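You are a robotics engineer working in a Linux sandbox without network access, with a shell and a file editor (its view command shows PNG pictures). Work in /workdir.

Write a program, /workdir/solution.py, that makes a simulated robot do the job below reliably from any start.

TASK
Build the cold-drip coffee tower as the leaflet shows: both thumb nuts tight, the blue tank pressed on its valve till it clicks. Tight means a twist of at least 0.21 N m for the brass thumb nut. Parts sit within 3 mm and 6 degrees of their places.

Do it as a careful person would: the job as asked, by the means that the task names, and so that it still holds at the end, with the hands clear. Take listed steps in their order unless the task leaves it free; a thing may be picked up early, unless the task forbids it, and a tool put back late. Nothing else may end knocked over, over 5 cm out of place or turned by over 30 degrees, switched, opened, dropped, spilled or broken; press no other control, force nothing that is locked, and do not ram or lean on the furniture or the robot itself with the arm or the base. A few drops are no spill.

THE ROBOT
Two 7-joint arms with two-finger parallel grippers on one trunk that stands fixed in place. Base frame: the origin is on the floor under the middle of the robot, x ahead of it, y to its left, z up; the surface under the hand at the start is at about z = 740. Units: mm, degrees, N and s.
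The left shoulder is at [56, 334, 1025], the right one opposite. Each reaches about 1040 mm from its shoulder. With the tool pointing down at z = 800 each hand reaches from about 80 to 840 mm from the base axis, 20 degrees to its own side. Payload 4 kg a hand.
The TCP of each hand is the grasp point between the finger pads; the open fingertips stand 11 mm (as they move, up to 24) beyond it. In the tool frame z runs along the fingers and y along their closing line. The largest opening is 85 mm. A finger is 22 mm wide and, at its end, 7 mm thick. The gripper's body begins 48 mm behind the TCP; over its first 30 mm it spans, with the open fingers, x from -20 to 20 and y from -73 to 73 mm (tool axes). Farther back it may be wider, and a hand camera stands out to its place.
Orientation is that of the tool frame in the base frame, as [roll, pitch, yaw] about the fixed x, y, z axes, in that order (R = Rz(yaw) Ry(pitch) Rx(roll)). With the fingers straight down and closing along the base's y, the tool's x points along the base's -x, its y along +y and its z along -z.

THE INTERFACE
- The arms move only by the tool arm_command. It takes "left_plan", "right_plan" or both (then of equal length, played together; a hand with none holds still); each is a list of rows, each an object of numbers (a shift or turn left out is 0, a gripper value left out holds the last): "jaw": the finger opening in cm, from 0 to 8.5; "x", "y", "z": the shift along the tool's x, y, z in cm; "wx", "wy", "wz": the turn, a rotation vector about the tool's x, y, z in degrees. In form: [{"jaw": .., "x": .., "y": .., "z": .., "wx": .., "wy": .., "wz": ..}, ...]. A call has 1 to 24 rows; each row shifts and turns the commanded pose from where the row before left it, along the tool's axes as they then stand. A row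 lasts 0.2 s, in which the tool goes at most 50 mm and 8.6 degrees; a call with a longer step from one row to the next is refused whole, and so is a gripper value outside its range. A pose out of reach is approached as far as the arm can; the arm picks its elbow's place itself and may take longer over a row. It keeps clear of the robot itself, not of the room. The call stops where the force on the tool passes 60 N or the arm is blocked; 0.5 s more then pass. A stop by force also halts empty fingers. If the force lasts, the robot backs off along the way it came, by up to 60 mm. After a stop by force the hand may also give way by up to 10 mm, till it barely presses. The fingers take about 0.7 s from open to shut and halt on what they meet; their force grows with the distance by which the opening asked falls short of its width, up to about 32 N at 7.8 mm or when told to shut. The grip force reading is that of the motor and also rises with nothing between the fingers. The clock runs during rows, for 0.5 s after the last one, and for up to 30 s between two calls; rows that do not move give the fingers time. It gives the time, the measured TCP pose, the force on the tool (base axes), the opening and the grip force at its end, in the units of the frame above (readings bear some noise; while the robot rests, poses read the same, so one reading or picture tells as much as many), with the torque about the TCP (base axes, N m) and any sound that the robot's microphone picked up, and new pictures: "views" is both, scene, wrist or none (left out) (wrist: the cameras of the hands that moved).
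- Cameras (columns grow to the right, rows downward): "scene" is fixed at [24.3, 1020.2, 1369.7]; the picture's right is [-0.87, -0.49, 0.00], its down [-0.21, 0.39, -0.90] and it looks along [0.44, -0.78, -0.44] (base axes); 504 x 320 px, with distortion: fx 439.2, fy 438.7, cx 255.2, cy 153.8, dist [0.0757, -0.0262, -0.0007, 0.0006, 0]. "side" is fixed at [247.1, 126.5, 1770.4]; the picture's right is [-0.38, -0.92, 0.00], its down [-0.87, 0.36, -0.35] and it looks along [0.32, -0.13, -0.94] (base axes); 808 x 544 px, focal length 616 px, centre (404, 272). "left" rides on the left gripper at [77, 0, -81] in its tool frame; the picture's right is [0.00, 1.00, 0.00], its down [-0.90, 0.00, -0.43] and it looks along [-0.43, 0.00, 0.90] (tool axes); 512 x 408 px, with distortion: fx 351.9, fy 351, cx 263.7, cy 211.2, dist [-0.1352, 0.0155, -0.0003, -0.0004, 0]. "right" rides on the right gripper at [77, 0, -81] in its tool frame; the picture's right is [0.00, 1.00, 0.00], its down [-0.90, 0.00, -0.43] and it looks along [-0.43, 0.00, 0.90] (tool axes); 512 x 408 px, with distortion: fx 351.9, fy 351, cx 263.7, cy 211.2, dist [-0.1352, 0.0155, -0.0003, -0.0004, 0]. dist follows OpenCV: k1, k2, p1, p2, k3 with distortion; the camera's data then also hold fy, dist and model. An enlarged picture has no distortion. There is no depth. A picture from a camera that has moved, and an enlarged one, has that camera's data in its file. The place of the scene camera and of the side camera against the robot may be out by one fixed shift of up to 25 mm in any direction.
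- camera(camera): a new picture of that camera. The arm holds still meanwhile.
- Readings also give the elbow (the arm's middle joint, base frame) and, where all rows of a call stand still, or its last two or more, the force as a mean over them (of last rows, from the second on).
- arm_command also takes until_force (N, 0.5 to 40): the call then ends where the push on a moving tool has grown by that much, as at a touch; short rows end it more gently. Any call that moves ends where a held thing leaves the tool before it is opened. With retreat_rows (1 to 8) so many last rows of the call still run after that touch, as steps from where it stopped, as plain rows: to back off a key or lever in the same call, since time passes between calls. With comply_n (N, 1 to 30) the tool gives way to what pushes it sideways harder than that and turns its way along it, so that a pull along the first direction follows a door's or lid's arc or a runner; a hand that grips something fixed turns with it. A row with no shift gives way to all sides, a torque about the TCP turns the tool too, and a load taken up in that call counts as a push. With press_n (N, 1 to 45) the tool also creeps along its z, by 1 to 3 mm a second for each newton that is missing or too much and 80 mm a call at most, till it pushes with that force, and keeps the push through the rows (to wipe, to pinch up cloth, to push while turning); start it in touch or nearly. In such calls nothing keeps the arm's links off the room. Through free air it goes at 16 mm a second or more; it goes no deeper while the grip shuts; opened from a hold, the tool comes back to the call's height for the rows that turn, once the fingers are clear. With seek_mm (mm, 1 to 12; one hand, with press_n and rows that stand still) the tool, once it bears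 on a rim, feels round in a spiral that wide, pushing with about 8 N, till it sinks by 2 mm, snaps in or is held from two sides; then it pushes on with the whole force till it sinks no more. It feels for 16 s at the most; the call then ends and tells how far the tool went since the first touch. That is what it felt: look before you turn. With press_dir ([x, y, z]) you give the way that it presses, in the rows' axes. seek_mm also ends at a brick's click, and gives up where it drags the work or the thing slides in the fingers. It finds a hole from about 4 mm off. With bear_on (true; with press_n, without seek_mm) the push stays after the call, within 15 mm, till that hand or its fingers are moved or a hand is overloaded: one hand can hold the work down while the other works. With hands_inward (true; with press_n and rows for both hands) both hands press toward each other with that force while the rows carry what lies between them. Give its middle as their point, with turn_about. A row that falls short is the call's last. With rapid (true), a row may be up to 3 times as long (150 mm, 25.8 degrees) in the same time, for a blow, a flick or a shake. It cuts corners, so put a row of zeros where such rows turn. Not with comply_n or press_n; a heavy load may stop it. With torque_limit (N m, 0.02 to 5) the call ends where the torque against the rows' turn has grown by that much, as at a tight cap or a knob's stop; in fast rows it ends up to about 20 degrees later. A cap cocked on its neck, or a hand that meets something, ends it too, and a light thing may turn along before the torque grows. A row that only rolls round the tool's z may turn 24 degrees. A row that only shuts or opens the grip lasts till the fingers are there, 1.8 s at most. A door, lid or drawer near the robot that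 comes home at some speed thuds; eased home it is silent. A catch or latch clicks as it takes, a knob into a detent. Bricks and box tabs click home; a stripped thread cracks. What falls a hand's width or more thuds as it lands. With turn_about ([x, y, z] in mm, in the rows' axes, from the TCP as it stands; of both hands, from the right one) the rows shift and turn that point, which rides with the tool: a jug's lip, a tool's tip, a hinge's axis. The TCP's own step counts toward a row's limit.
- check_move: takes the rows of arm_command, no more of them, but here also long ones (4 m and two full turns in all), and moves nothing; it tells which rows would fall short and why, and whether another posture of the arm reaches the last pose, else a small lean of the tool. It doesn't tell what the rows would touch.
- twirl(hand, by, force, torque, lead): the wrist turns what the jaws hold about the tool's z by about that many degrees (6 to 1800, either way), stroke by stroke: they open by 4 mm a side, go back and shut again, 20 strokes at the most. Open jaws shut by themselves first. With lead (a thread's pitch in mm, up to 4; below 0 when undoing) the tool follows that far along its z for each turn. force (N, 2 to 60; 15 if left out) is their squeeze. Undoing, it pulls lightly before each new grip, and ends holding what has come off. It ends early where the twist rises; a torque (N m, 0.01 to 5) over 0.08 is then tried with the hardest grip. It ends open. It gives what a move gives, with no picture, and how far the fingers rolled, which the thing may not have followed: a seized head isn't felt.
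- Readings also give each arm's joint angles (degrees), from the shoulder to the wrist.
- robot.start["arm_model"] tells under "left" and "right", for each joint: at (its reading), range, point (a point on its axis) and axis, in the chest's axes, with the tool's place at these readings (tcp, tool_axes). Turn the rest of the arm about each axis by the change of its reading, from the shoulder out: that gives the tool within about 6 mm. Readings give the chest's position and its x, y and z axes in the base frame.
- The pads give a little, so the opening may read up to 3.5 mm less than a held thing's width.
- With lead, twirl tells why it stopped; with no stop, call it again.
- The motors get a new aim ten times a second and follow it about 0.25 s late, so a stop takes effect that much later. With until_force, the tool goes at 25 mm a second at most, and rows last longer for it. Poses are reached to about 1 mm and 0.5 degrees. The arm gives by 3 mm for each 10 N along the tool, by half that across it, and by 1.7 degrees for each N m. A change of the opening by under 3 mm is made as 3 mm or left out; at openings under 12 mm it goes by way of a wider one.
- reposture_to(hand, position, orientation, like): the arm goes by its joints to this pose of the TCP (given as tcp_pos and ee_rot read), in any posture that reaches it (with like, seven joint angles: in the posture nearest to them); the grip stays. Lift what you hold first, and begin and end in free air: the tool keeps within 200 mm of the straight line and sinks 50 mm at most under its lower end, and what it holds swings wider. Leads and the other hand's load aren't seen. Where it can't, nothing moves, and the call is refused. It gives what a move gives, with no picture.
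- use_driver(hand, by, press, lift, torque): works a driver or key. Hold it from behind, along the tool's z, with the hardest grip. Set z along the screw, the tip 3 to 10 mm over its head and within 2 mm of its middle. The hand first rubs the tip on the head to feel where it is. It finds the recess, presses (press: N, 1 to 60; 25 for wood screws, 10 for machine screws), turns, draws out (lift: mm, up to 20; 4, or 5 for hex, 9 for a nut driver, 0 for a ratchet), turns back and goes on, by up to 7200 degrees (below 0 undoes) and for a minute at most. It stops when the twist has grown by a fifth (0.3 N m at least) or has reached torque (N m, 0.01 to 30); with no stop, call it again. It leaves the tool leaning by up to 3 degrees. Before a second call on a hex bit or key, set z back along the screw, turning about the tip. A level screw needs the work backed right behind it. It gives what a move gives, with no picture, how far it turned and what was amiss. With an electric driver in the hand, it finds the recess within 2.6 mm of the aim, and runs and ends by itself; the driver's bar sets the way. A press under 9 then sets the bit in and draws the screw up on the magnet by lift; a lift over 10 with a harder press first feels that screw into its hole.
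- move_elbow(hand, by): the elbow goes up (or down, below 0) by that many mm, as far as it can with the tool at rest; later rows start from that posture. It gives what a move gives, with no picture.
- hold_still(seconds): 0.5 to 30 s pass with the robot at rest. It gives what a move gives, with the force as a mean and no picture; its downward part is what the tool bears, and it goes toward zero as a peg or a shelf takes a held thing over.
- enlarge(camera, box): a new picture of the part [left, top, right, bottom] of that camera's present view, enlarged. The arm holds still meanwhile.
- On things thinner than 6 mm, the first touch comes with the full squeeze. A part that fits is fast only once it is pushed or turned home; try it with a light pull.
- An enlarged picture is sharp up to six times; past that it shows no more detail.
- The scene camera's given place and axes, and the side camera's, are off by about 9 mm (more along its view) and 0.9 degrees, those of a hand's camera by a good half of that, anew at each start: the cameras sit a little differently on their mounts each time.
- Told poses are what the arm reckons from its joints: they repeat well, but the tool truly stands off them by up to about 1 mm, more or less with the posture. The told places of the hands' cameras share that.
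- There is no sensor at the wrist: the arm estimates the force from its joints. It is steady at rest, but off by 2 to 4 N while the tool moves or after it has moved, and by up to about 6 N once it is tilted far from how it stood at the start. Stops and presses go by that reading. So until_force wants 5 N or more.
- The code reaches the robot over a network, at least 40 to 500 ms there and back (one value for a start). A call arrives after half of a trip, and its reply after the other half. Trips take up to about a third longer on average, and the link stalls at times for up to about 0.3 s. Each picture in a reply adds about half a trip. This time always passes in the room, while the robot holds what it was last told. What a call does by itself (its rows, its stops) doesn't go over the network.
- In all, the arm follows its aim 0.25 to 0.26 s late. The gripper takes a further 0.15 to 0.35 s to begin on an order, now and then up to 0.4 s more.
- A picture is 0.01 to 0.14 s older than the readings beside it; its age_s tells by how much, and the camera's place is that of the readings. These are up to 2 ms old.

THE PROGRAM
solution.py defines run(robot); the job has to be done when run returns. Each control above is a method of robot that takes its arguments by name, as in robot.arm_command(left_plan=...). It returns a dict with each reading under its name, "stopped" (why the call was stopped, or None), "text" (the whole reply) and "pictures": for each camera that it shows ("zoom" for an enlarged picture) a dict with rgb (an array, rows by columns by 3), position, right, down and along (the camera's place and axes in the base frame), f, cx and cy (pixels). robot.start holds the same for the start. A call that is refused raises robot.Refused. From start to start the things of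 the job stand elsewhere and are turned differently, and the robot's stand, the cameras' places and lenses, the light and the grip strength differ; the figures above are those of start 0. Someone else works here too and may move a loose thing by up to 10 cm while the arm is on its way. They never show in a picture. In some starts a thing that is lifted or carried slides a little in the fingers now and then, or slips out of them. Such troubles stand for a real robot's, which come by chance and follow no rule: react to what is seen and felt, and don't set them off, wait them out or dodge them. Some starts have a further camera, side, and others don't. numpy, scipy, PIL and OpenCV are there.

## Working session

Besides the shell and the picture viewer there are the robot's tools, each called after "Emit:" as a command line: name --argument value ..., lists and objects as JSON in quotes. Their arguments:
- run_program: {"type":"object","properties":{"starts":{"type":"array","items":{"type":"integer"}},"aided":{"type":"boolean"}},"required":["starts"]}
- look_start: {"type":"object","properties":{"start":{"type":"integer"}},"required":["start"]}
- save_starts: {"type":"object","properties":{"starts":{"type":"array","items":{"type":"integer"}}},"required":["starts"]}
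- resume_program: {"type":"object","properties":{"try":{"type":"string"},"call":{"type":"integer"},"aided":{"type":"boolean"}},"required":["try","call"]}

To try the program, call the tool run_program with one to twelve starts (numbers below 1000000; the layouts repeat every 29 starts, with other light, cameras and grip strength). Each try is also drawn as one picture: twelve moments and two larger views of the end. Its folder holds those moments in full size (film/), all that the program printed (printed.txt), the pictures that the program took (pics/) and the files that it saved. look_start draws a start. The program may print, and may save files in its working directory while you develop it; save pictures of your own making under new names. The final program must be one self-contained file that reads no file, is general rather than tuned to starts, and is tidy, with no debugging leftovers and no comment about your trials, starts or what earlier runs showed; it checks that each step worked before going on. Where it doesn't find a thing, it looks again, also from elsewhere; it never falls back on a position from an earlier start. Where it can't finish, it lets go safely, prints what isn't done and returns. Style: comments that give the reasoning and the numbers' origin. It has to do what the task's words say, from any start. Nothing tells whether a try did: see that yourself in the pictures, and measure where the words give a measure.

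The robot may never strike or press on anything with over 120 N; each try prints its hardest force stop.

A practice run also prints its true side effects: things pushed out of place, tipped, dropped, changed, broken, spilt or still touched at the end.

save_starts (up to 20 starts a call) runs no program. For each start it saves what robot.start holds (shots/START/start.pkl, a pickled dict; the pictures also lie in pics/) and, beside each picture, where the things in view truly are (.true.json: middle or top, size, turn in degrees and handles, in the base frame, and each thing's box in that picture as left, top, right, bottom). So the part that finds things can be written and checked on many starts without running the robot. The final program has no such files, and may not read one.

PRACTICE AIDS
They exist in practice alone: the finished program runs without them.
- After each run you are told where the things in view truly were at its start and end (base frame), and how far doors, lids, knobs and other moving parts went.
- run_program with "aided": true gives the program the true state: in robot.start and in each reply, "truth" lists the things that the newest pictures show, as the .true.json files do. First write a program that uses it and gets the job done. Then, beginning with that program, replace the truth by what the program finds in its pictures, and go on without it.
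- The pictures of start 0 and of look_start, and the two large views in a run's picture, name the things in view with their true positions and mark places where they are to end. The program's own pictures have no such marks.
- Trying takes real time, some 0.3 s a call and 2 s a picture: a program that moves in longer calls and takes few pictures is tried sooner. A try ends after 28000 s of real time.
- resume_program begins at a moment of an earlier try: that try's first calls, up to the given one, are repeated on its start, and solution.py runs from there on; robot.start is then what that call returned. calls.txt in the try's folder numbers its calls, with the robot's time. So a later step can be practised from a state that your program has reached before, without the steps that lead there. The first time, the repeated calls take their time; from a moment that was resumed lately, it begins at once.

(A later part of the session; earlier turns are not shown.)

Emit:
run_program --starts '[36,42,43,44]' --aided true

```text
start 36: the program ran to its end; ended at 1317 s after 481 calls; force stops 0; side effects: none; picture: runs/028_start36/film.png
truly, at the start (base frame, mm): tower base middle [472.0, -130.0, 849.0], turned 3.0 degrees; clear carafe middle [571.0, -12.0, 770.0], turned -58.0 degrees; black funnel middle [468.0, 105.0, 748.0], turned -19.0 degrees; dark shelf board middle [712.0, -62.0, 746.0], turned 57.0 degrees; amber grounds cup middle [617.0, 88.0, 767.0], turned -118.0 degrees; mesh filter middle [469.0, 215.0, 761.0], turned -2.0 degrees; white drip spreader middle [498.0, 307.0, 747.0], turned -144.0 degrees; pale shelf board middle [500.0, -336.0, 746.0], turned 83.0 degrees; steel drip valve middle [713.0, -341.0, 761.0],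 turned -86.0 degrees; wooden tank lid middle [575.0, -521.0, 752.0], turned 107.0 degrees; brass thumb nut middle [375.0, -246.0, 747.0], turned -1.0 degrees; brass thumb nut middle [387.0, -308.0, 747.0], turned -94.0 degrees; blue water tank middle [632.0, -242.0, 773.0], turned 70.0 degrees
truly, at the end (base frame, mm): tower base middle [469.0, -131.0, 849.0], turned 2.0 degrees; clear carafe middle [470.0, -131.0, 792.0], turned -62.0 degrees; black funnel middle [470.0, -130.0, 822.0], turned -31.0 degrees; dark shelf board middle [470.0, -130.0, 858.0], turned 3.0 degrees; amber grounds cup middle [470.0, -129.0, 869.0], turned -115.0 degrees; mesh filter middle [470.0, -129.0, 866.0], turned -16.0 degrees; white drip spreader middle [470.0, -129.0, 896.0], turned -164.0 degrees; pale shelf board middle [470.0, -131.0, 942.0], turned 2.0 degrees; steel drip valve middle [471.0, -131.0, 947.0], turned -55.0 degrees; wooden tank lid middle [471.0, -130.0, 1023.0], turned 154.0 degrees; brass thumb nut middle [399.0, -134.0, 955.0], turned -20.0 degrees; brass thumb nut middle [539.0, -128.0, 955.0], turned -73.0 degrees; blue water tank middle [471.0, -131.0, 985.0], turned 89.0 degrees
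The tower stands, with both nuts tight and the tank clicked home.

start 42: the program ran to its end; ended at 1517 s after 644 calls; force stops 1, the hardest at 60 N; side effects: none; picture: runs/028_start42/film.png
truly, at the start (base frame, mm): tower base middle [635.0, 8.0, 849.0], turned -90.0 degrees; clear carafe middle [474.0, 146.0, 770.0], turned 36.0 degrees; black funnel middle [758.0, 281.0, 748.0], turned 176.0 degrees; dark shelf board middle [576.0, 242.0, 746.0], turned -97.0 degrees; amber grounds cup middle [506.0, 55.0, 767.0], turned -7.0 degrees; mesh filter middle [680.0, 245.0, 761.0], turned 59.0 degrees; white drip spreader middle [793.0, 49.0, 747.0], turned 45.0 degrees; pale shelf board middle [656.0, -413.0, 746.0], turned 129.0 degrees; steel drip valve middle [680.0, -201.0, 761.0], turned 46.0 degrees; wooden tank lid middle [514.0, -268.0, 752.0], turned 80.0 degrees; brass thumb nut middle [499.0, -192.0, 747.0], turned -39.0 degrees; brass thumb nut middle [732.0, -108.0, 747.0], turned -135.0 degrees; blue water tank middle [490.0, -31.0, 773.0], turned 19.0 degrees
truly, at the end (base frame, mm): tower base middle [637.0, 4.0, 849.0], turned -88.0 degrees; clear carafe middle [637.0, 4.0, 792.0], turned 20.0 degrees; black funnel middle [637.0, 3.0, 822.0], turned 137.0 degrees; dark shelf board middle [636.0, 3.0, 858.0], turned -88.0 degrees; amber grounds cup middle [636.0, 4.0, 869.0], turned 10.0 degrees; mesh filter middle [636.0, 4.0, 866.0], turned 35.0 degrees; white drip spreader middle [636.0, 4.0, 896.0], turned 2.0 degrees; pale shelf board middle [637.0, 4.0, 942.0], turned -88.0 degrees; steel drip valve middle [638.0, 4.0, 947.0], turned 61.0 degrees; wooden tank lid middle [638.0, 5.0, 1023.0],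 turned 64.0 degrees; brass thumb nut middle [639.0, -66.0, 955.0], turned -109.0 degrees; brass thumb nut middle [634.0, 74.0, 955.0], turned -97.0 degrees; blue water tank middle [638.0, 4.0, 985.0], turned 35.0 degrees
Looking again: the left arm stopped on its way up: stopped in row 7 (left hand): the held thing left the tool;
Looking again: the right arm stopped on its way: stopped in row 4 (right hand): the held thing left the tool; 
Looking again: the left arm stopped on its way: stopped in row 6 (left hand): the held thing left the tool; th
The tower stands, with both nuts tight and the tank clicked home.

start 43: the program ran to its end; ended at 1617 s after 612 calls; force stops 0; side effects: none; picture: runs/028_start43/film.png
truly, at the start (base frame, mm): tower base middle [633.0, -42.0, 849.0], turned -101.0 degrees; clear carafe middle [771.0, -125.0, 770.0], turned 162.0 degrees; black funnel middle [497.0, 10.0, 748.0], turned -87.0 degrees; dark shelf board middle [546.0, 189.0, 746.0], turned 122.0 degrees; amber grounds cup middle [764.0, 60.0, 767.0], turned -157.0 degrees; mesh filter middle [930.0, 144.0, 761.0], turned -95.0 degrees; white drip spreader middle [702.0, 240.0, 747.0], turned -154.0 degrees; pale shelf board middle [644.0, -285.0, 746.0], turned -89.0 degrees; steel drip valve middle [731.0, -423.0, 761.0], turned 162.0 degrees; wooden tank lid middle [553.0, -207.0, 752.0], turned -138.0 degrees; brass thumb nut middle [409.0, -104.0, 747.0], turned 167.0 degrees; brass thumb nut middle [444.0, -287.0, 747.0], turned -128.0 degrees; blue water tank middle [755.0, -284.0, 773.0], turned 109.0 degrees
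truly, at the end (base frame, mm): tower base middle [627.0, -35.0, 849.0], turned -92.0 degrees; clear carafe middle [627.0, -34.0, 792.0], turned -164.0 degrees; black funnel middle [627.0, -35.0, 822.0], turned -96.0 degrees; dark shelf board middle [626.0, -35.0, 858.0], turned 88.0 degrees; amber grounds cup middle [626.0, -34.0, 869.0], turned 167.0 degrees; mesh filter middle [625.0, -34.0, 866.0], turned -120.0 degrees; white drip spreader middle [626.0, -34.0, 896.0], turned 164.0 degrees; pale shelf board middle [628.0, -34.0, 942.0], turned -92.0 degrees; steel drip valve middle [627.0, -34.0, 947.0], turned -158.0 degrees; wooden tank lid middle [627.0, -34.0, 1023.0], turned -132.0 degrees; brass thumb nut middle [624.0, -105.0, 955.0], turned 143.0 degrees; brass thumb nut middle [630.0, 35.0, 955.0], turned -150.0 degrees; blue water tank middle [627.0, -34.0, 985.0], turned 129.0 degrees
Looking again: the funnel is not where it should be.
The tower stands, with both nuts tight and the tank clicked home.

start 44: the program ran to its end; ended at 1392 s after 582 calls; force stops 4, the hardest at 83 N; side effects: none; picture: runs/028_start44/film.png
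truly, at the start (base frame, mm): tower base middle [595.0, -107.0, 849.0], turned 85.0 degrees; clear carafe middle [739.0, -46.0, 770.0], turned -82.0 degrees; black funnel middle [443.0, 114.0, 748.0], turned 114.0 degrees; dark shelf board middle [594.0, 128.0, 746.0], turned -94.0 degrees; amber grounds cup middle [712.0, 64.0, 767.0], turned -84.0 degrees; mesh filter middle [521.0, 95.0, 761.0], turned 93.0 degrees; white drip spreader middle [742.0, 205.0, 747.0], turned 164.0 degrees; pale shelf board middle [455.0, -148.0, 746.0], turned 77.0 degrees; steel drip valve middle [750.0, -411.0, 761.0], turned -159.0 degrees; wooden tank lid middle [524.0, -319.0, 752.0], turned -135.0 degrees; brass thumb nut middle [708.0, -206.0, 747.0], turned -73.0 degrees; brass thumb nut middle [667.0, -435.0, 747.0], turned -98.0 degrees; blue water tank middle [538.0, -525.0, 773.0], turned 156.0 degrees
truly, at the end (base frame, mm): tower base middle [523.0, -332.0, 859.0], turned -59.0 degrees; clear carafe middle [509.0, -339.0, 804.0], turned 143.0 degrees; black funnel middle [517.0, -334.0, 833.0], turned -38.0 degrees; dark shelf board middle [525.0, -330.0, 867.0], turned 121.0 degrees; amber grounds cup middle [528.0, -327.0, 878.0], turned 116.0 degrees; mesh filter middle [529.0, -328.0, 875.0], turned -42.0 degrees; white drip spreader middle [536.0, -323.0, 904.0], turned 9.0 degrees; pale shelf board middle [546.0, -319.0, 948.0], turned -60.0 degrees; steel drip valve middle [750.0, -411.0, 761.0], turned -159.0 degrees; wooden tank lid middle [403.0, -357.0, 752.0], turned -91.0 degrees; brass thumb nut middle [708.0, -206.0, 747.0], turned -73.0 degrees; brass thumb nut middle [513.0, -256.0, 961.0], turned 127.0 degrees; blue water tank middle [538.0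, -525.0, 773.0], turned 156.0 degrees
Looking again: the nut is not between the fingers.
Starting afresh: the right arm stopped on its way: stopped in row 15 (right hand): the force on the tool passe
Starting afresh: the right arm stopped on its way: stopped in row 13 (right hand): the force on the tool passe
Starting afresh: the right arm stopped on its way: stopped in row 12 (right hand): the force on the tool passe
Starting afresh: the right arm stopped on its way: stopped in row 12 (right hand): the force on the tool passe
Not done: nut, nut, valve, tank, lid.
```

```bash
cd /workdir; grep -n -A60 "install ('nut'" runs/028_start44/log.txt | cut -c1-260 | head -90; grep -n "force on the tool pass" runs/028_start42/log.txt | cut -c1-300
```

```text
84:== #288 t=468.9 install ('nut', 'pale board', -70.0)
85-  plan nut at [ 666. -434.] right pitch 0 az 0->33 cost 5.1 
86-    #290 fit nut approach m=1.05 d=[ 0.1 -1.5  0. ] err [-0.7 -0.6  0. ] tilt 0
87-    #293 fit nut pick m=1.01 d=[-0.5  0.4  0. ] err [-1.3 -0.2  0. ] tilt 0
88-    #300 settle left [-0.54 -0.61 -0.34]
89-    #302 fit nut pick m=0.99 d=[ 0.2 -1.3  0. ] err [-1.1 -0.5  0. ] tilt 0
90-    #306 fit pale board insert m=2.02 d=[ 0.1 -0.2  0. ] a=0.00 err [-0.3 -0.7  0. ] tilt 0 dyaw 0.4
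91-    #308 hold nut m=1.08/0.99 d=[0. 0. 0.] a=[0. 0. 0.] err [ 0.3 -1.3 -0.1] tilt 0
92-      #315 arm_command ['stopped in row 6 (right hand): touch'] F [-0.2, -0.7, 0.7] [0.01, -0.01, 0.11] [589.2, -177.0, 982.6] 27.3 
93-  #315 lower short 0.6 lateral [-0.3 -0.1] F [-0.2, -0.7, 0.7]
94-      #316 twirl ['fingers rolled: 140.0', 'strokes: 2'] F [0.2, -1.9, -0.2] [0.26, -0.11, 0.09] [589.4, -176.7, 982.1] 41.2 [23.0, 35.6, 13.1, 68.9, -7.8, 76.1, -117.4]
95-      #317 arm_command ['right hand out of reach, approached as far as the arm can: row 16 (row 16: joint 6, 7 at its end (1 is at the shoulder)'] F [-0.8, -0.2, 0.4] [-0.06, -0.28, 0.12] [589.4, -177.1, 981.3] 41.2 
96-      #318 arm_command ['right hand out of reach, approached as far as the arm can: row 1 (row 1: joint 6, 7 at its end (1 is at the shoulder)'] F [-1.5, -0.5, -0.6] [-0.05, -0.34, 0.14] [589.0, -177.9, 981.6] 41.2 
97-      #319 twirl ['fingers rolled: 140.0', 'strokes: 3'] F [-1.0, -0.8, -1.5] [-0.05, -0.05, 0.23] [589.1, -177.2, 980.7] 41.5 [50.2, 57.3, 88.1, 70.3, -58.3, 98.6, -142.3]
98-      #320 arm_command ['right hand out of reach, approached as far as the arm can: row 8 (row 8: joint 6, 7 at its end (1 is at the shoulder)'] F [-0.2, -0.9, -0.7] [0.0, -0.04, 0.13] [587.8, -178.9, 980.3] 41.5 
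99-      #321 twirl ['fingers rolled: 140.0', 'strokes: 3'] F [-0.4, 0.5, 0.9] [-0.14, -0.13, 0.28] [588.8, -179.1, 974.9] 41.9 [50.7, 57.5, 88.2, 72.2, -58.9, 97.3, -141.4]
100-      #322 arm_command ['right hand out of reach, approached as far as the arm can: row 8 (row 8: joint 6, 7 at its end (1 is at the shoulder)'] F [-1.9, 0.2, 1.9] [-0.11, -0.33, 0.13] [588.0, -179.7, 976.7] 41.9 
101-      #323 twirl ['fingers rolled: 140.0', 'strokes: 3'] F [-0.8, -0.6, 2.1] [0.0, -0.16, 0.21] [590.4, -182.0, 971.5] 41.9 [50.9, 58.5, 89.7, 72.8, -60.0, 97.4, -140.9]
102-      #324 arm_command ['right hand out of reach, approached as far as the arm can: row 8 (row 8: joint 6, 7 at its end (1 is at the shoulder)'] F [-1.4, 1.5, 1.7] [-0.25, -0.29, 0.25] [589.3, -181.2, 974.4] 41.5 
103-      #325 twirl ['fingers rolled: 140.0', 'strokes: 3'] F [-0.2, -0.5, -0.9] [0.02, 0.0, 0.25] [589.5, -183.1, 974.8] 40.9 [50.8, 58.5, 90.1, 72.2, -59.5, 98.0, -141.8]
104-      #326 arm_command ['right hand out of reach, approached as far as the arm can: row 8 (row 8: joint 6, 7 at its end (1 is at the shoulder)'] F [-1.5, -0.3, 2.5] [-0.05, -0.27, 0.09] [588.3, -182.1, 976.3] 40.9 
105-      #327 twirl ['fingers rolled: 140.0', 'strokes: 3'] F [1.4, -0.3, 1.1] [-0.09, 0.08, 0.01] [590.0, -188.7, 971.2] 41.5 [50.3, 57.9, 88.9, 73.2, -59.2, 96.9, -141.0]
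106-      #328 arm_command ['right hand out of reach, approached as far as the arm can: row 8 (row 8: joint 6, 7 at its end (1 is at the shoulder)'] F [-0.9, -0.4, -0.9] [0.0, -0.09, 0.18] [588.6, -185.2, 973.5] 41.5 
107-      #329 twirl ['fingers rolled: 140.0', 'strokes: 3'] F [-1.4, 0.3, 0.7] [0.02, -0.26, 0.15] [590.1, -188.4, 971.9] 40.0 [50.1, 58.3, 89.2, 72.4, -59.2, 97.7, -141.9]
108-      #330 arm_command ['right hand out of reach, approached as far as the arm can: row 8 (row 8: joint 6, 7 at its end (1 is at the shoulder)'] F [-1.1, -0.2, 1.2] [-0.09, -0.28, 0.23] [588.0, -185.5, 974.6] 40.0 
109-      #331 twirl ['fingers rolled: 140.0', 'strokes: 3'] F [-0.4, -0.6, 1.2] [0.0, -0.15, -0.02] [589.2, -191.9, 971.4] 40.9 [49.9, 57.9, 88.8, 73.1, -59.0, 97.1, -141.0]
110-      #332 arm_command ['right hand out of reach, approached as far as the arm can: row 8 (row 8: joint 6, 7 at its end (1 is at the shoulder)'] F [-0.2, -0.8, -0.1] [-0.01, 0.02, 0.25] [588.3, -187.1, 974.2] 40.9 
111-      #333 twirl ['fingers rolled: 140.0', 'strokes: 3'] F [-0.5, -1.4, 1.0] [0.13, -0.17, 0.11] [589.5, -191.7, 973.6] 41.2 [50.1, 58.3, 89.6, 72.5, -59.0, 97.6, -141.9]
112-      #334 arm_command ['right hand out of reach, approached as far as the arm can: row 8 (row 8: joint 6, 7 at its end (1 is at the shoulder)'] F [-1.1, 0.1, 0.1] [-0.08, -0.23, 0.07] [588.3, -187.6, 974.4] 40.9 
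113-      #335 twirl ['fingers rolled: 140.0', 'strokes: 3'] F [0.6, -1.2, 1.2] [0.14, -0.1, -0.01] [588.2, -199.1, 971.6] 41.2 [49.5, 57.9, 89.2, 73.7, -58.9, 97.2, -140.1]
114-      #336 arm_command ['right hand out of reach, approached as far as the arm can: row 8 (row 8: joint 6, 7 at its end (1 is at the shoulder)'] F [0.9, 0.4, 0.5] [-0.25, 0.13, 0.12] [587.8, -191.4, 973.5] 41.2 
115-      #337 twirl ['fingers rolled: 140.0', 'strokes: 3'] F [-2.3, 0.0, -0.4] [-0.09, -0.48, 0.04] [587.7, -204.5, 971.5] 41.9 [49.3, 57.9, 89.6, 74.3, -59.1, 97.1, -140.2]
116-      #338 arm_command ['right hand out of reach, approached as far as the arm can: row 8 (row 8: joint 6, 7 at its end (1 is at the shoulder)'] F [-2.2, -3.6, 1.3] [-0.07, -0.31, 0.24] [587.2, -195.7, 974.7] 42.5 
117-      #339 twirl ['fingers rolled: 140.0', 'strokes: 3'] F [1.2, -0.8, 0.8] [-0.05, 0.16, 0.11] [585.8, -207.4, 971.4] 40.9 [49.6, 58.0, 90.0, 74.9, -58.7, 96.9, -140.4]
118-      #340 arm_command ['right hand out of reach, approached as far as the arm can: row 8 (row 8: joint 6, 7 at its end (1 is at the shoulder)'] F [-4.6, -8.1, -2.5] [-0.09, -0.28, 0.04] [585.8, -200.0, 972.7] 41.9 
119-      #341 twirl ['fingers rolled: 140.0', 'strokes: 3'] F [0.6, -0.5, 0.6] [0.01, 0.02, 0.21] [581.7, -206.5, 971.5] 41.2 [50.4, 57.7, 90.4, 76.1, -58.8, 96.5, -140.1]
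120-      #342 arm_command ['right hand out of reach, approached as far as the arm can: row 8 (row 8: joint 6, 7 at its end (1 is at the shoulder)'] F [-3.8, -7.4, 0.1] [-0.13, -0.06, 0.04] [583.7, -199.6, 972.4] 41.9 
121-      #343 twirl ['fingers rolled: 140.0', 'strokes: 3'] F [0.2, 0.8, 0.8] [-0.16, -0.06, 0.09] [578.9, -205.2, 971.4] 40.9 [50.8, 58.1, 91.2, 76.2, -58.9, 97.1, -140.3]
122-      #344 arm_command ['right hand out of reach, approached as far as the arm can: row 8 (row 8: joint 6, 7 at its end (1 is at the shoulder)'] F [-2.6, -5.3, 0.4] [-0.42, -0.29, 0.19] [582.2, -198.9, 973.9] 41.5 
123-      #345 twirl ['fingers rolled: 140.0', 'strokes: 3'] F [-1.1, 0.0, 0.8] [-0.01, -0.37, 0.12] [578.1, -205.2, 972.4] 40.9 [50.6, 58.0, 91.1, 76.0, -58.8, 97.5, -140.7]
124-      #346 arm_command ['right hand out of reach, approached as far as the arm can: row 8 (row 8: joint 6, 7 at its end (1 is at the shoulder)'] F [-0.7, -5.8, 2.9] [-0.17, -0.04, 0.12] [580.9, -198.7, 974.3] 41.5 
125-      #347 twirl ['fingers rolled: 11.0', 'strokes: 2', 'stopped: the twist at the wrist rose to the torque asked for'] F [-0.2, 0.2, -1.1] [-0.07, -0.06, 0.11] [577.5, -205.4, 973.2] 41.2 [50.4, 62.2, 98.2, 76.5, -64.5, 102.7, -77.1]
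126-      #349 twirl ['fingers rolled: 0.0', 'strokes: 0', 'stopped: the jaws are shut, and hold nothing'] F [-2.0, -0.9, -0.4] [0.08, -0.32, 0.1] [581.4, -191.7, 987.1] 0.0 [48.3, 47.8, 71.6, 71.4, -42.8, 89.0, 40.5]
127-  !! #349 Looking again: the nut is not between the fingers.
128-    #352 route right miss [-0.  0.  1.  0. -0.] joints [ 29.  30.  90.  86. -30.  94.  44.] off [ 88.  15. 135.   2. -41.   9.  46.]
129-    #355 reposture left elbow off [ 18. -53.   5.]
130-    #364 route right miss [ 0.  0.  0. -0.  0.] joints [ 30.  30.  90.  87. -30.  93.  44.] off [ 89.  15. 136.   2. -41.   9.  46.]
131-    #364 reposture right elbow off [138. 195. -44.]
132-    #379 reposture left elbow off [ 24. -67.   6.]
133-    #392 reposture right elbow off [26. 68.  6.]
134-  #405 inspect nut at [ 628. -252.  740.] m=0.33 tilt 95 low 0.0 err [-73.5 -35.1   7.3] tilt 0
135-  #413 inspect nut at [368. 136. 740.] m=0.33 tilt 95 low -0.6 err [-223.8  355.7 -201.3] tilt 0
136-  #420 inspect nut at [ 590. -177.  955.] m=0.42 tilt 2 low 215.4 err [-4.2  5.1  7.8] tilt 0
137-    #422 route right miss [ -3.  -6. 113.  -0.   0.] joints [  14.   64.  -18.   18.   16.  100. -109.] off [-1.  1. -2. -1.  2.  1.  0.]
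138-      #424 arm_command ['stopped in row 15 (right hand): the force on the tool passed its limit at 64 N (the readings are from after the stop)'] F [1.0, -1.6, 1.1] [0.05, 0.04, 0.13] [714.0, -106.6, 953.3] 85.6 
139-  TRUTH odd {'filter': [([637.0, -144.0, 870.0], 11)], 'spreader': [([632.0, -147.0, 898.0], 4)]}
140-  !! #424 Starting afresh: the right arm stopped on its way: stopped in row 15 (right hand): the force on the tool passed its limit at 64 N (the readings are from after the stop); the commanded pose is now the measured one.
141-    #430 reposture left elbow off [  5. -59.   5.]
142-    #431 reposture right elbow off [ 3. 45.  5.]
143-    #455 reposture left elbow off [ 25. -69.   6.]
144-    #468 reposture right elbow off [26. 69.  6.]
139:      #463 twirl ['stopped: the force on the tool passed its limit at 60 N (the readings are from after the stop)', 'fingers rolled: 0.0', 'strokes: 0'] F [-0.2, 1.3, -1.2] [-0.28, -0.25, -0.03] [630.0, 86.7, 970.8] 43.6 [4.7, 72.3, -103.1, 44.7, 86.0, 113.1, 54.3]
```

View /workdir/runs/028_start44/film.png

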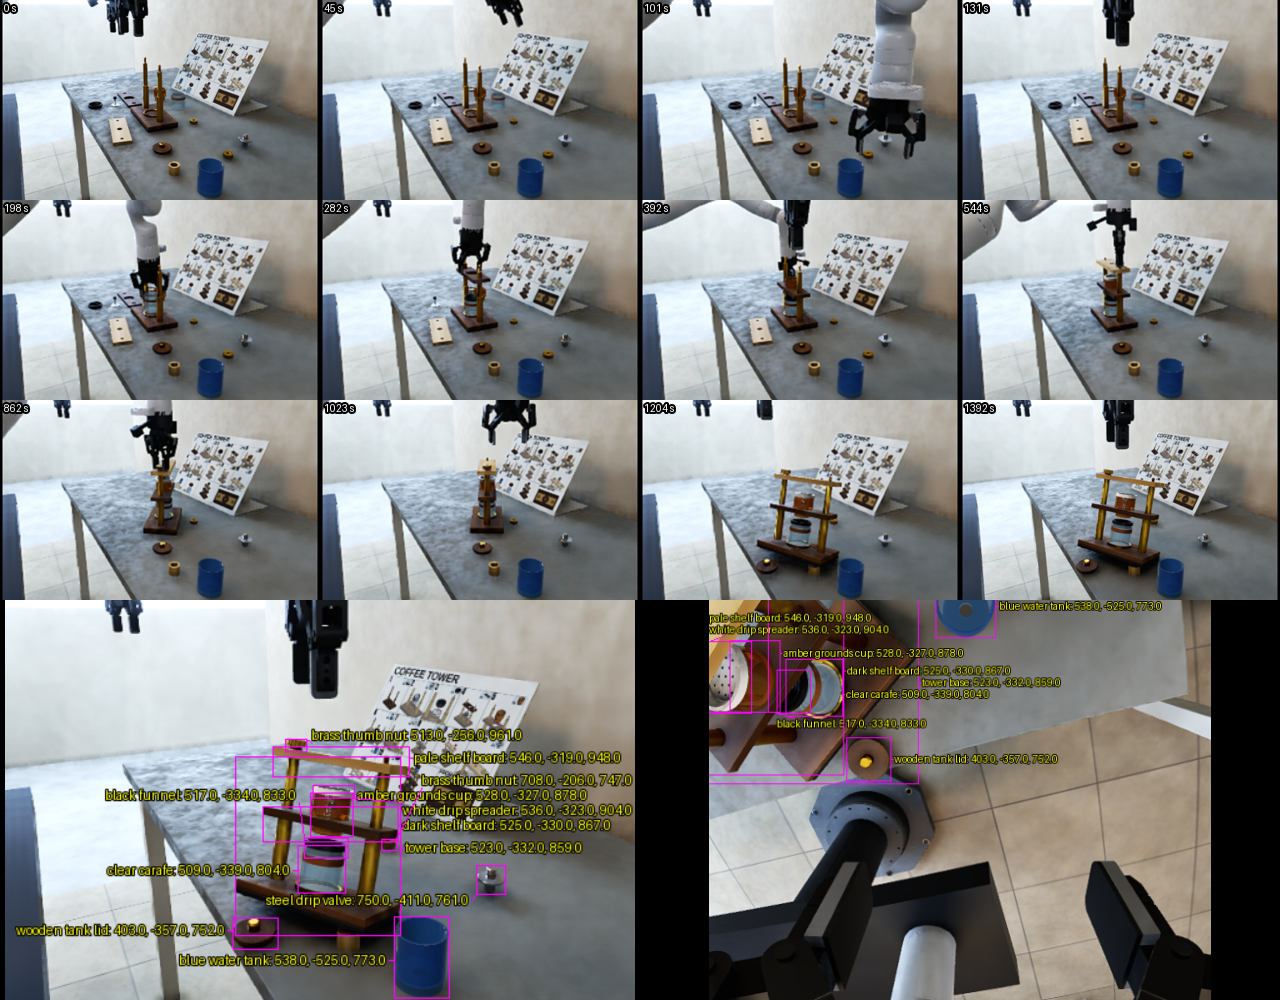

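```bash
cd /workdir; for s in 36 42 43; do echo "### $s"; grep -E "twirl|out of reach|plan nut|lower short" runs/028_start$s/log.txt | sed -n '/plan nut/,$p' | sed "s/'fingers rolled: /r/; s/'strokes: /s/; s/ F \[[^]]*\] \[[^]]*\]//" | cut -c1-190 | awk 'NR<=7 || (NR>=16 && NR<=27) || NR>=38' | head -30; done; sed -n 137,175p runs/028_start44/log.txt | cut -c1-220
```

```text
### 36
  plan nut at [ 375. -244.] left pitch 0 az -68->-65 cost 5.1 
  #288 lower short 0.7 lateral [0.5 0.9] F [1.1, -2.0, 0.7]
      #289 twirl [r140.0', s2'] [400.2, -132.6, 982.9] 41.7 [31.8, 47.9, -52.0, 60.8, 35.8, 85.7, 129.6]
      #290 arm_command ['left hand out of reach, approached as far as the arm can: row 11 (row 11: joint 6, 7 at its end (1 is at the shoulder)'] [400.1, -133.0, 982.3] 41.7 
      #291 twirl [r140.0', s3'] [399.5, -134.8, 971.6] 41.0 [25.9, 61.6, -84.5, 62.6, 62.8, 97.5, 140.4]
      #292 arm_command ['left hand out of reach, approached as far as the arm can: row 8 (row 8: joint 6, 7 at its end (1 is at the shoulder)'] [399.3, -134.5, 975.1] 41.0 
      #293 twirl [r140.0', s3'] [399.5, -134.1, 971.8] 41.3 [25.4, 62.7, -86.5, 62.3, 63.5, 98.3, 141.1]
      #302 arm_command ['left hand out of reach, approached as far as the arm can: row 8 (row 8: joint 6, 7 at its end (1 is at the shoulder)'] [399.3, -133.9, 973.9] 41.3 
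      #303 twirl [r140.0', s3'] [399.4, -134.5, 971.6] 41.0 [26.3, 62.4, -85.4, 61.4, 63.3, 98.9, 141.4]
      #304 arm_command ['left hand out of reach, approached as far as the arm can: row 8 (row 8: joint 6, 7 at its end (1 is at the shoulder)'] [398.7, -134.1, 973.6] 41.0 
      #305 twirl [r140.0', s3'] [399.2, -134.2, 971.5] 41.3 [26.0, 62.5, -85.8, 61.9, 63.6, 98.8, 141.4]
      #306 arm_command ['left hand out of reach, approached as far as the arm can: row 8 (row 8: joint 6, 7 at its end (1 is at the shoulder)'] [398.8, -134.0, 973.1] 41.3 
      #307 twirl [r140.0', s3'] [399.3, -134.4, 973.5] 41.7 [25.6, 62.7, -86.6, 61.6, 63.4, 98.9, 141.7]
      #308 arm_command ['left hand out of reach, approached as far as the arm can: row 8 (row 8: joint 6, 7 at its end (1 is at the shoulder)'] [400.6, -133.6, 975.0] 41.7 
      #309 twirl [r140.0', s3'] [399.1, -134.2, 971.7] 41.0 [26.1, 62.2, -85.2, 61.9, 63.2, 98.5, 141.1]
      #310 arm_command ['left hand out of reach, approached as far as the arm can: row 8 (row 8: joint 6, 7 at its end (1 is at the shoulder)'] [398.0, -133.9, 973.7] 41.0 
      #311 twirl [r140.0', s3'] [399.3, -134.2, 971.6] 41.0 [26.1, 62.8, -86.5, 61.7, 64.2, 99.3, 140.9]
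      #312 arm_command ['left hand out of reach, approached as far as the arm can: row 8 (row 8: joint 6, 7 at its end (1 is at the shoulder)'] [399.4, -133.9, 973.3] 41.0 
      #313 twirl [r140.0', s3'] [399.4, -134.4, 971.5] 41.7 [26.1, 62.4, -85.5, 61.5, 63.2, 98.8, 141.5]
      #353 twirl [r140.0', s2'] [538.4, -127.3, 983.2] 41.3 [26.2, 31.2, 5.6, 75.8, -2.9, 73.0, -67.3]
      #355 twirl [r140.0', s2'] [538.7, -127.5, 982.7] 42.1 [26.8, 31.4, 6.6, 75.6, -3.4, 73.3, -67.0]
      #357 twirl [r140.0', s2'] [538.9, -127.9, 982.2] 41.7 [26.9, 31.3, 7.2, 76.0, -4.0, 72.9, -66.3]
      #359 twirl [r140.0', s2'] [538.6, -127.2, 981.9] 41.3 [27.2, 31.3, 7.8, 76.0, -4.5, 72.9, -66.1]
      #361 twirl [r140.0', s2'] [539.3, -128.0, 981.1] 42.1 [27.7, 31.4, 8.4, 76.0, -4.4, 72.9, -65.9]
      #363 twirl [r140.0', s2'] [538.6, -126.7, 981.0] 41.7 [28.0, 31.4, 8.7, 76.0, -4.6, 72.9, -65.6]
      #365 twirl [r140.0', s2'] [538.9, -127.6, 980.8] 41.3 [27.9, 31.4, 8.9, 76.1, -5.0, 72.8, -65.5]
      #367 twirl [r140.0', s2'] [539.0, -127.4, 980.7] 42.1 [28.1, 31.6, 9.2, 75.9, -5.1, 73.1, -65.5]
      #369 twirl [r140.0', s2'] [538.9, -127.5, 980.1] 41.7 [28.4, 31.5, 9.4, 76.1, -4.9, 72.9, -65.2]
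      #371 twirl [r140.0', s2'] [539.0, -127.7, 979.1] 41.3 [28.2, 31.9, 9.6, 75.6, -5.5, 73.4, -65.6]
      #373 twirl [r140.0', s2'] [538.9, -127.8, 979.5] 41.7 [28.3, 31.4, 9.5, 76.5, -5.3, 72.4, -65.0]
### 42
  plan nut at [ 732. -108.] right pitch 5 az 15->52 cost 10.9 RELAY [520. 160.] tilt 0->0
  plan nut at [ 499. -191.] left pitch 0 az -52->-22 cost 5.6 
  plan nut at [723. -87.] right pitch 5 az 22->60 cost 25.4 RELAY [500. 180.] tilt 0->0
  #434 lower short 0.0 lateral [-0.2  0.4] F [-0.2, -0.9, -0.3]
  plan nut at [500. 180.] left pitch 0 az -38->-22 cost 5.3 
  #460 lower short 0.1 lateral [-0.6 -0.5] F [-0.3, -0.6, 1.1]
      #461 twirl [r140.0', s2'] [632.6, 77.9, 981.7] 42.0 [13.1, 50.6, -30.9, 45.0, 23.1, 88.6, 128.0]
      #477 twirl [r140.0', s2'] [633.5, 78.0, 977.8] 41.2 [17.4, 49.0, -17.8, 45.5, 13.5, 86.8, 63.7]
      #479 twirl [r140.0', s2'] [633.5, 77.8, 977.1] 42.0 [17.7, 49.2, -17.6, 45.2, 13.6, 87.1, 64.2]
      #481 twirl [r140.0', s2'] [633.4, 77.8, 977.0] 42.0 [17.3, 49.4, -17.6, 44.8, 12.9, 87.3, 64.4]
      #483 twirl [r140.0', s2'] [633.8, 78.1, 976.4] 41.2 [17.6, 49.2, -17.3, 45.3, 13.2, 86.9, 64.4]
      #485 twirl [r140.0', s2'] [633.8, 77.6, 976.3] 42.0 [17.5, 49.2, -17.4, 45.3, 12.8, 86.8, 64.1]
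      #487 twirl [r140.0', s2'] [633.7, 78.6, 975.7] 42.0 [17.4, 49.1, -17.3, 45.6, 13.0, 86.6, 64.4]
      #489 twirl [r140.0', s2'] [633.7, 78.8, 975.0] 41.2 [17.6, 49.1, -17.2, 45.7, 13.2, 86.5, 64.1]
      #491 twirl [r140.0', s2'] [633.8, 78.6, 975.6] 42.0 [17.4, 49.2, -17.3, 45.4, 13.0, 86.8, 64.2]
      #493 twirl [r87.0', s3', 'stopped: the twist at the wrist rose to the torque asked for'] [634.3, 78.2, 975.4] 42.4 [24.3, 48.0, 2.2, 45.8, -1.8, 86.1, -28.5]
      #495 twirl [r20.0', s1'] [633.9, 77.7, 974.8] 42.0 [21.7, 48.3, -5.6, 45.7, 4.4, 86.1, 8.8]
  plan nut at [ 523. -150.] right pitch 0 az 82->23 cost 6.2 
  #519 lower short 0.5 lateral [-0.7 -0. ] F [-1.5, -1.0, -1.3]
      #539 twirl [r140.0', s2'] [642.3, -67.3, 978.6] 42.0 [27.5, 50.4, 9.9, 40.5, -7.4, 89.5, -65.7]
      #541 twirl [r140.0', s2'] [642.5, -67.7, 978.4] 41.2 [27.1, 50.3, 9.4, 40.7, -7.2, 89.3, -65.8]
      #543 twirl [r140.0', s2'] [641.7, -67.7, 976.9] 42.0 [27.2, 50.4, 9.4, 41.0, -7.0, 89.2, -65.7]
      #545 twirl [r140.0', s2'] [641.9, -68.0, 976.5] 42.0 [27.1, 50.6, 9.2, 40.5, -6.9, 89.5, -65.8]
      #547 twirl [r140.0', s2'] [641.7, -68.1, 977.2] 41.2 [27.0, 50.4, 8.9, 40.9, -6.8, 89.2, -65.9]
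      #549 twirl [r140.0', s2'] [642.0, -68.0, 975.6] 42.0 [27.1, 50.4, 8.9, 41.2, -6.7, 88.9, -65.7]
      #551 twirl [r87.0', s3', 'stopped: the twist at the wrist rose to the torque asked for'] [638.7, -66.0, 975.1] 42.4 [21.4, 50.2, -9.3, 42.2, 7.3, 87.8, 26.4]
      #553 twirl [r20.0', s1'] [639.6, -65.6, 976.2] 42.0 [24.0, 50.1, -1.8, 41.7, 1.7, 88.2, -10.2]
  #578 lower short -0.1 lateral [0.1 0.3] F [-1.3, -0.6, -0.1]
  #609 lower short 1.2 lateral [ 0.1 -0.1] F [0.3, -0.9, 1.0]
  #639 lower short 1.3 lateral [-0.2  0.3] F [-1.1, -1.4, -0.3]
### 43
  plan nut at [ 408. -104.] right pitch 0 az 60->55 cost 5.3 
  #398 lower short 0.6 lateral [-0.  -0.9] F [1.4, -1.9, 1.4]
      #399 twirl [r140.0', s2'] [617.7, -107.3, 981.3] 41.2 [30.6, 44.1, 21.3, 54.1, -14.7, 84.3, -98.0]
      #402 twirl [r140.0', s2'] [617.9, -108.1, 981.0] 41.2 [27.2, 43.3, 13.0, 54.5, -8.7, 82.9, -64.5]
      #404 twirl [r140.0', s2'] [617.4, -107.5, 980.3] 42.0 [27.1, 43.4, 12.7, 54.6, -8.6, 82.9, -64.7]
      #406 twirl [r140.0', s2'] [617.2, -107.7, 979.5] 41.6 [26.9, 43.2, 12.4, 55.1, -8.6, 82.4, -64.7]
      #408 twirl [r140.0', s2'] [618.1, -108.3, 979.4] 41.2 [26.6, 43.3, 12.1, 54.8, -8.6, 82.6, -64.3]
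      #426 twirl [r140.0', s2'] [617.4, -107.6, 975.1] 41.2 [26.6, 43.2, 11.6, 55.7, -8.1, 81.6, -64.5]
      #428 twirl [r140.0', s2'] [618.0, -108.4, 974.9] 42.0 [26.4, 43.4, 11.7, 55.3, -8.2, 81.9, -64.9]
      #430 twirl [r67.0', s3', 'stopped: the twist at the wrist rose to the torque asked for'] [618.1, -107.7, 975.6] 41.2 [21.5, 43.7, 0.0, 54.3, -0.2, 82.2, -16.1]
      #432 twirl [r20.0', s1'] [617.2, -108.0, 974.9] 41.6 [21.0, 43.4, -1.4, 55.0, 1.0, 81.6, -9.9]
  plan nut at [ 443. -287.] right pitch 0 az 30->52 cost 8.7 RELAY [520. 160.] tilt 0->0
  #455 lower short -0.9 lateral [-0.1  0.4] F [0.8, -1.0, 0.3]
  plan nut at [520. 160.] left pitch 0 az -38->-57 cost 6.1 
  #486 lower short 0.7 lateral [-1.3 -0.7] F [-3.0, 0.9, 1.9]
      #487 twirl [r140.0', s2'] [630.1, 32.2, 981.5] 41.2 [19.2, 54.6, -30.5, 36.1, 24.4, 93.5, 160.3]
      #488 arm_command ['left hand out of reach, approached as far as the arm can: row 6 (row 6: joint 7 at its end (1 is at the shoulder)'] [629.3, 33.8, 980.5] 41.2 
      #489 twirl [r140.0', s3'] [628.1, 31.8, 977.5] 40.9 [12.0, 63.2, -72.7, 37.3, 60.4, 101.6, 138.4]
      #490 arm_command ['left hand out of reach, approached as far as the arm can: row 8 (row 8: joint 7 at its end (1 is at the shoulder)'] [628.5, 32.2, 978.2] 40.9 
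      #501 twirl [r140.0', s3'] [627.9, 32.5, 971.6] 41.2 [10.5, 64.4, -76.9, 39.9, 63.7, 101.2, 138.5]
      #502 arm_command ['left hand out of reach, approached as far as the arm can: row 8 (row 8: joint 7 at its end (1 is at the shoulder)'] [628.5, 31.9, 972.9] 41.2 
      #503 twirl [r140.0', s3'] [627.9, 32.7, 971.7] 41.6 [10.4, 64.3, -76.4, 39.6, 62.9, 101.1, 138.8]
      #504 arm_command ['left hand out of reach, approached as far as the arm can: row 8 (row 8: joint 7 at its end (1 is at the shoulder)'] [628.3, 32.0, 972.6] 41.6 
      #505 twirl [r140.0', s3'] [627.9, 32.8, 971.3] 40.9 [10.4, 64.5, -76.9, 39.6, 63.3, 101.2, 138.8]
      #506 arm_command ['left hand out of reach, approached as far as the arm can: row 8 (row 8: joint 6, 7 at its end (1 is at the shoulder)'] [628.6, 33.4, 972.8] 40.9 
      #507 twirl [r140.0', s3'] [628.2, 34.3, 971.8] 41.2 [9.6, 65.2, -80.3, 40.5, 66.0, 101.8, 137.6]
      #508 arm_command ['left hand out of reach, approached as far as the arm can: row 8 (row 8: joint 7 at its end (1 is at the shoulder)'] [628.6, 33.6, 972.8] 41.2 
      #509 twirl [r140.0', s3'] [628.8, 34.3, 971.4] 41.6 [10.4, 67.2, -85.8, 39.1, 71.9, 104.9, 137.1]
      #510 arm_command ['left hand out of reach, approached as far as the arm can: row 8 (row 8: joint 7 at its end (1 is at the shoulder)'] [628.6, 33.2, 972.2] 41.6 
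      #511 twirl [r140.0', s3'] [628.8, 34.2, 971.6] 41.2 [10.2, 64.6, -77.3, 39.5, 63.7, 101.4, 139.0]
    #422 route right miss [ -3.  -6. 113.  -0.   0.] joints [  14.   64.  -18.   18.   16.  100. -109.] off [-1.  1. -2. -1.  2.  1.  0.]
      #424 arm_command ['stopped in row 15 (right hand): the force on the tool passed its limit at 64 N (the readings are from after the stop)'] F [1.0, -1.6, 1.1] [0.05, 0.04, 0.13] [714.0, -106.6, 953.3] 85.6 
  TRUTH odd {'filter': [([637.0, -144.0, 870.0], 11)], 'spreader': [([632.0, -147.0, 898.0], 4)]}
  !! #424 Starting afresh: the right arm stopped on its way: stopped in row 15 (right hand): the force on the tool passed its limit at 64 N (the readings are from after the stop); the commanded pose is now the measured o
    #430 reposture left elbow off [  5. -59.   5.]
    #431 reposture right elbow off [ 3. 45.  5.]
    #455 reposture left elbow off [ 25. -69.   6.]
    #468 reposture right elbow off [26. 69.  6.]
      #476 arm_command ['stopped in row 13 (right hand): the force on the tool passed its limit at 83 N (the readings are from after the stop)'] F [2.2, 2.0, 6.1] [-0.01, 0.16, 0.03] [501.7, -360.8, 953.1] 77.2 
  TRUTH odd {'base': [([485.0, -332.0, 861.0], 8)], 'carafe': [([489.0, -338.0, 805.0], 8)], 'funnel': [([486.0, -334.0, 834.0], 8)], 'dark board': [([484.0, -331.0, 870.0], 8)], 'cup': [([482.0, -329.0, 881.0], 8)], 'fi
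  !! #476 Starting afresh: the right arm stopped on its way: stopped in row 13 (right hand): the force on the tool passed its limit at 83 N (the readings are from after the stop); the commanded pose is now the measured o
    #482 reposture left elbow off [  2. -45.   5.]
    #483 reposture right elbow off [ 4. 48.  5.]
    #507 reposture left elbow off [ 25. -70.   6.]
    #520 reposture right elbow off [25. 69.  6.]
      #528 arm_command ['stopped in row 12 (right hand): the force on the tool passed its limit at 64 N (the readings are from after the stop)'] F [1.3, 0.7, -1.5] [-0.22, 0.09, 0.12] [513.9, -333.0, 951.8] 85.2 
  TRUTH odd {'base': [([493.0, -332.0, 861.0], 7)], 'carafe': [([494.0, -338.0, 805.0], 7)], 'funnel': [([493.0, -334.0, 834.0], 7)], 'dark board': [([492.0, -331.0, 870.0], 7)], 'cup': [([490.0, -329.0, 881.0], 7)], 'fi
  !! #528 Starting afresh: the right arm stopped on its way: stopped in row 12 (right hand): the force on the tool passed its limit at 64 N (the readings are from after the stop); the commanded pose is now the measured o
    #534 reposture left elbow off [  3. -43.   4.]
    #535 reposture right elbow off [ 0. 16.  2.]
    #559 reposture left elbow off [ 26. -70.   6.]
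    #572 reposture right elbow off [25. 67.  6.]
      #580 arm_command ['stopped in row 12 (right hand): the force on the tool passed its limit at 80 N (the readings are from after the stop)'] F [1.4, 3.6, 5.2] [-0.3, 0.1, 0.08] [503.3, -362.2, 959.8] 79.7 
  TRUTH odd {'base': [([486.0, -333.0, 861.0], 8)], 'carafe': [([490.0, -339.0, 805.0], 8)], 'funnel': [([487.0, -335.0, 834.0], 8)], 'dark board': [([485.0, -331.0, 870.0], 8)], 'cup': [([485.0, -329.0, 881.0], 8)], 'fi
  !! #580 Starting afresh: the right arm stopped on its way: stopped in row 12 (right hand): the force on the tool passed its limit at 80 N (the readings are from after the stop); the commanded pose is now the measured o
  !! #582 Not done: nut, nut, valve, tank, lid.
end 582 1392.4 {'base': [([523.0, -332.0, 859.0], 17)], 'carafe': [([509.0, -339.0, 804.0], 17)], 'funnel': [([517.0, -334.0, 833.0], 17)], 'dark board': [([525.0, -330.0, 867.0], 17)], 'cup': [([528.0, -327.0, 878.0], 1
```

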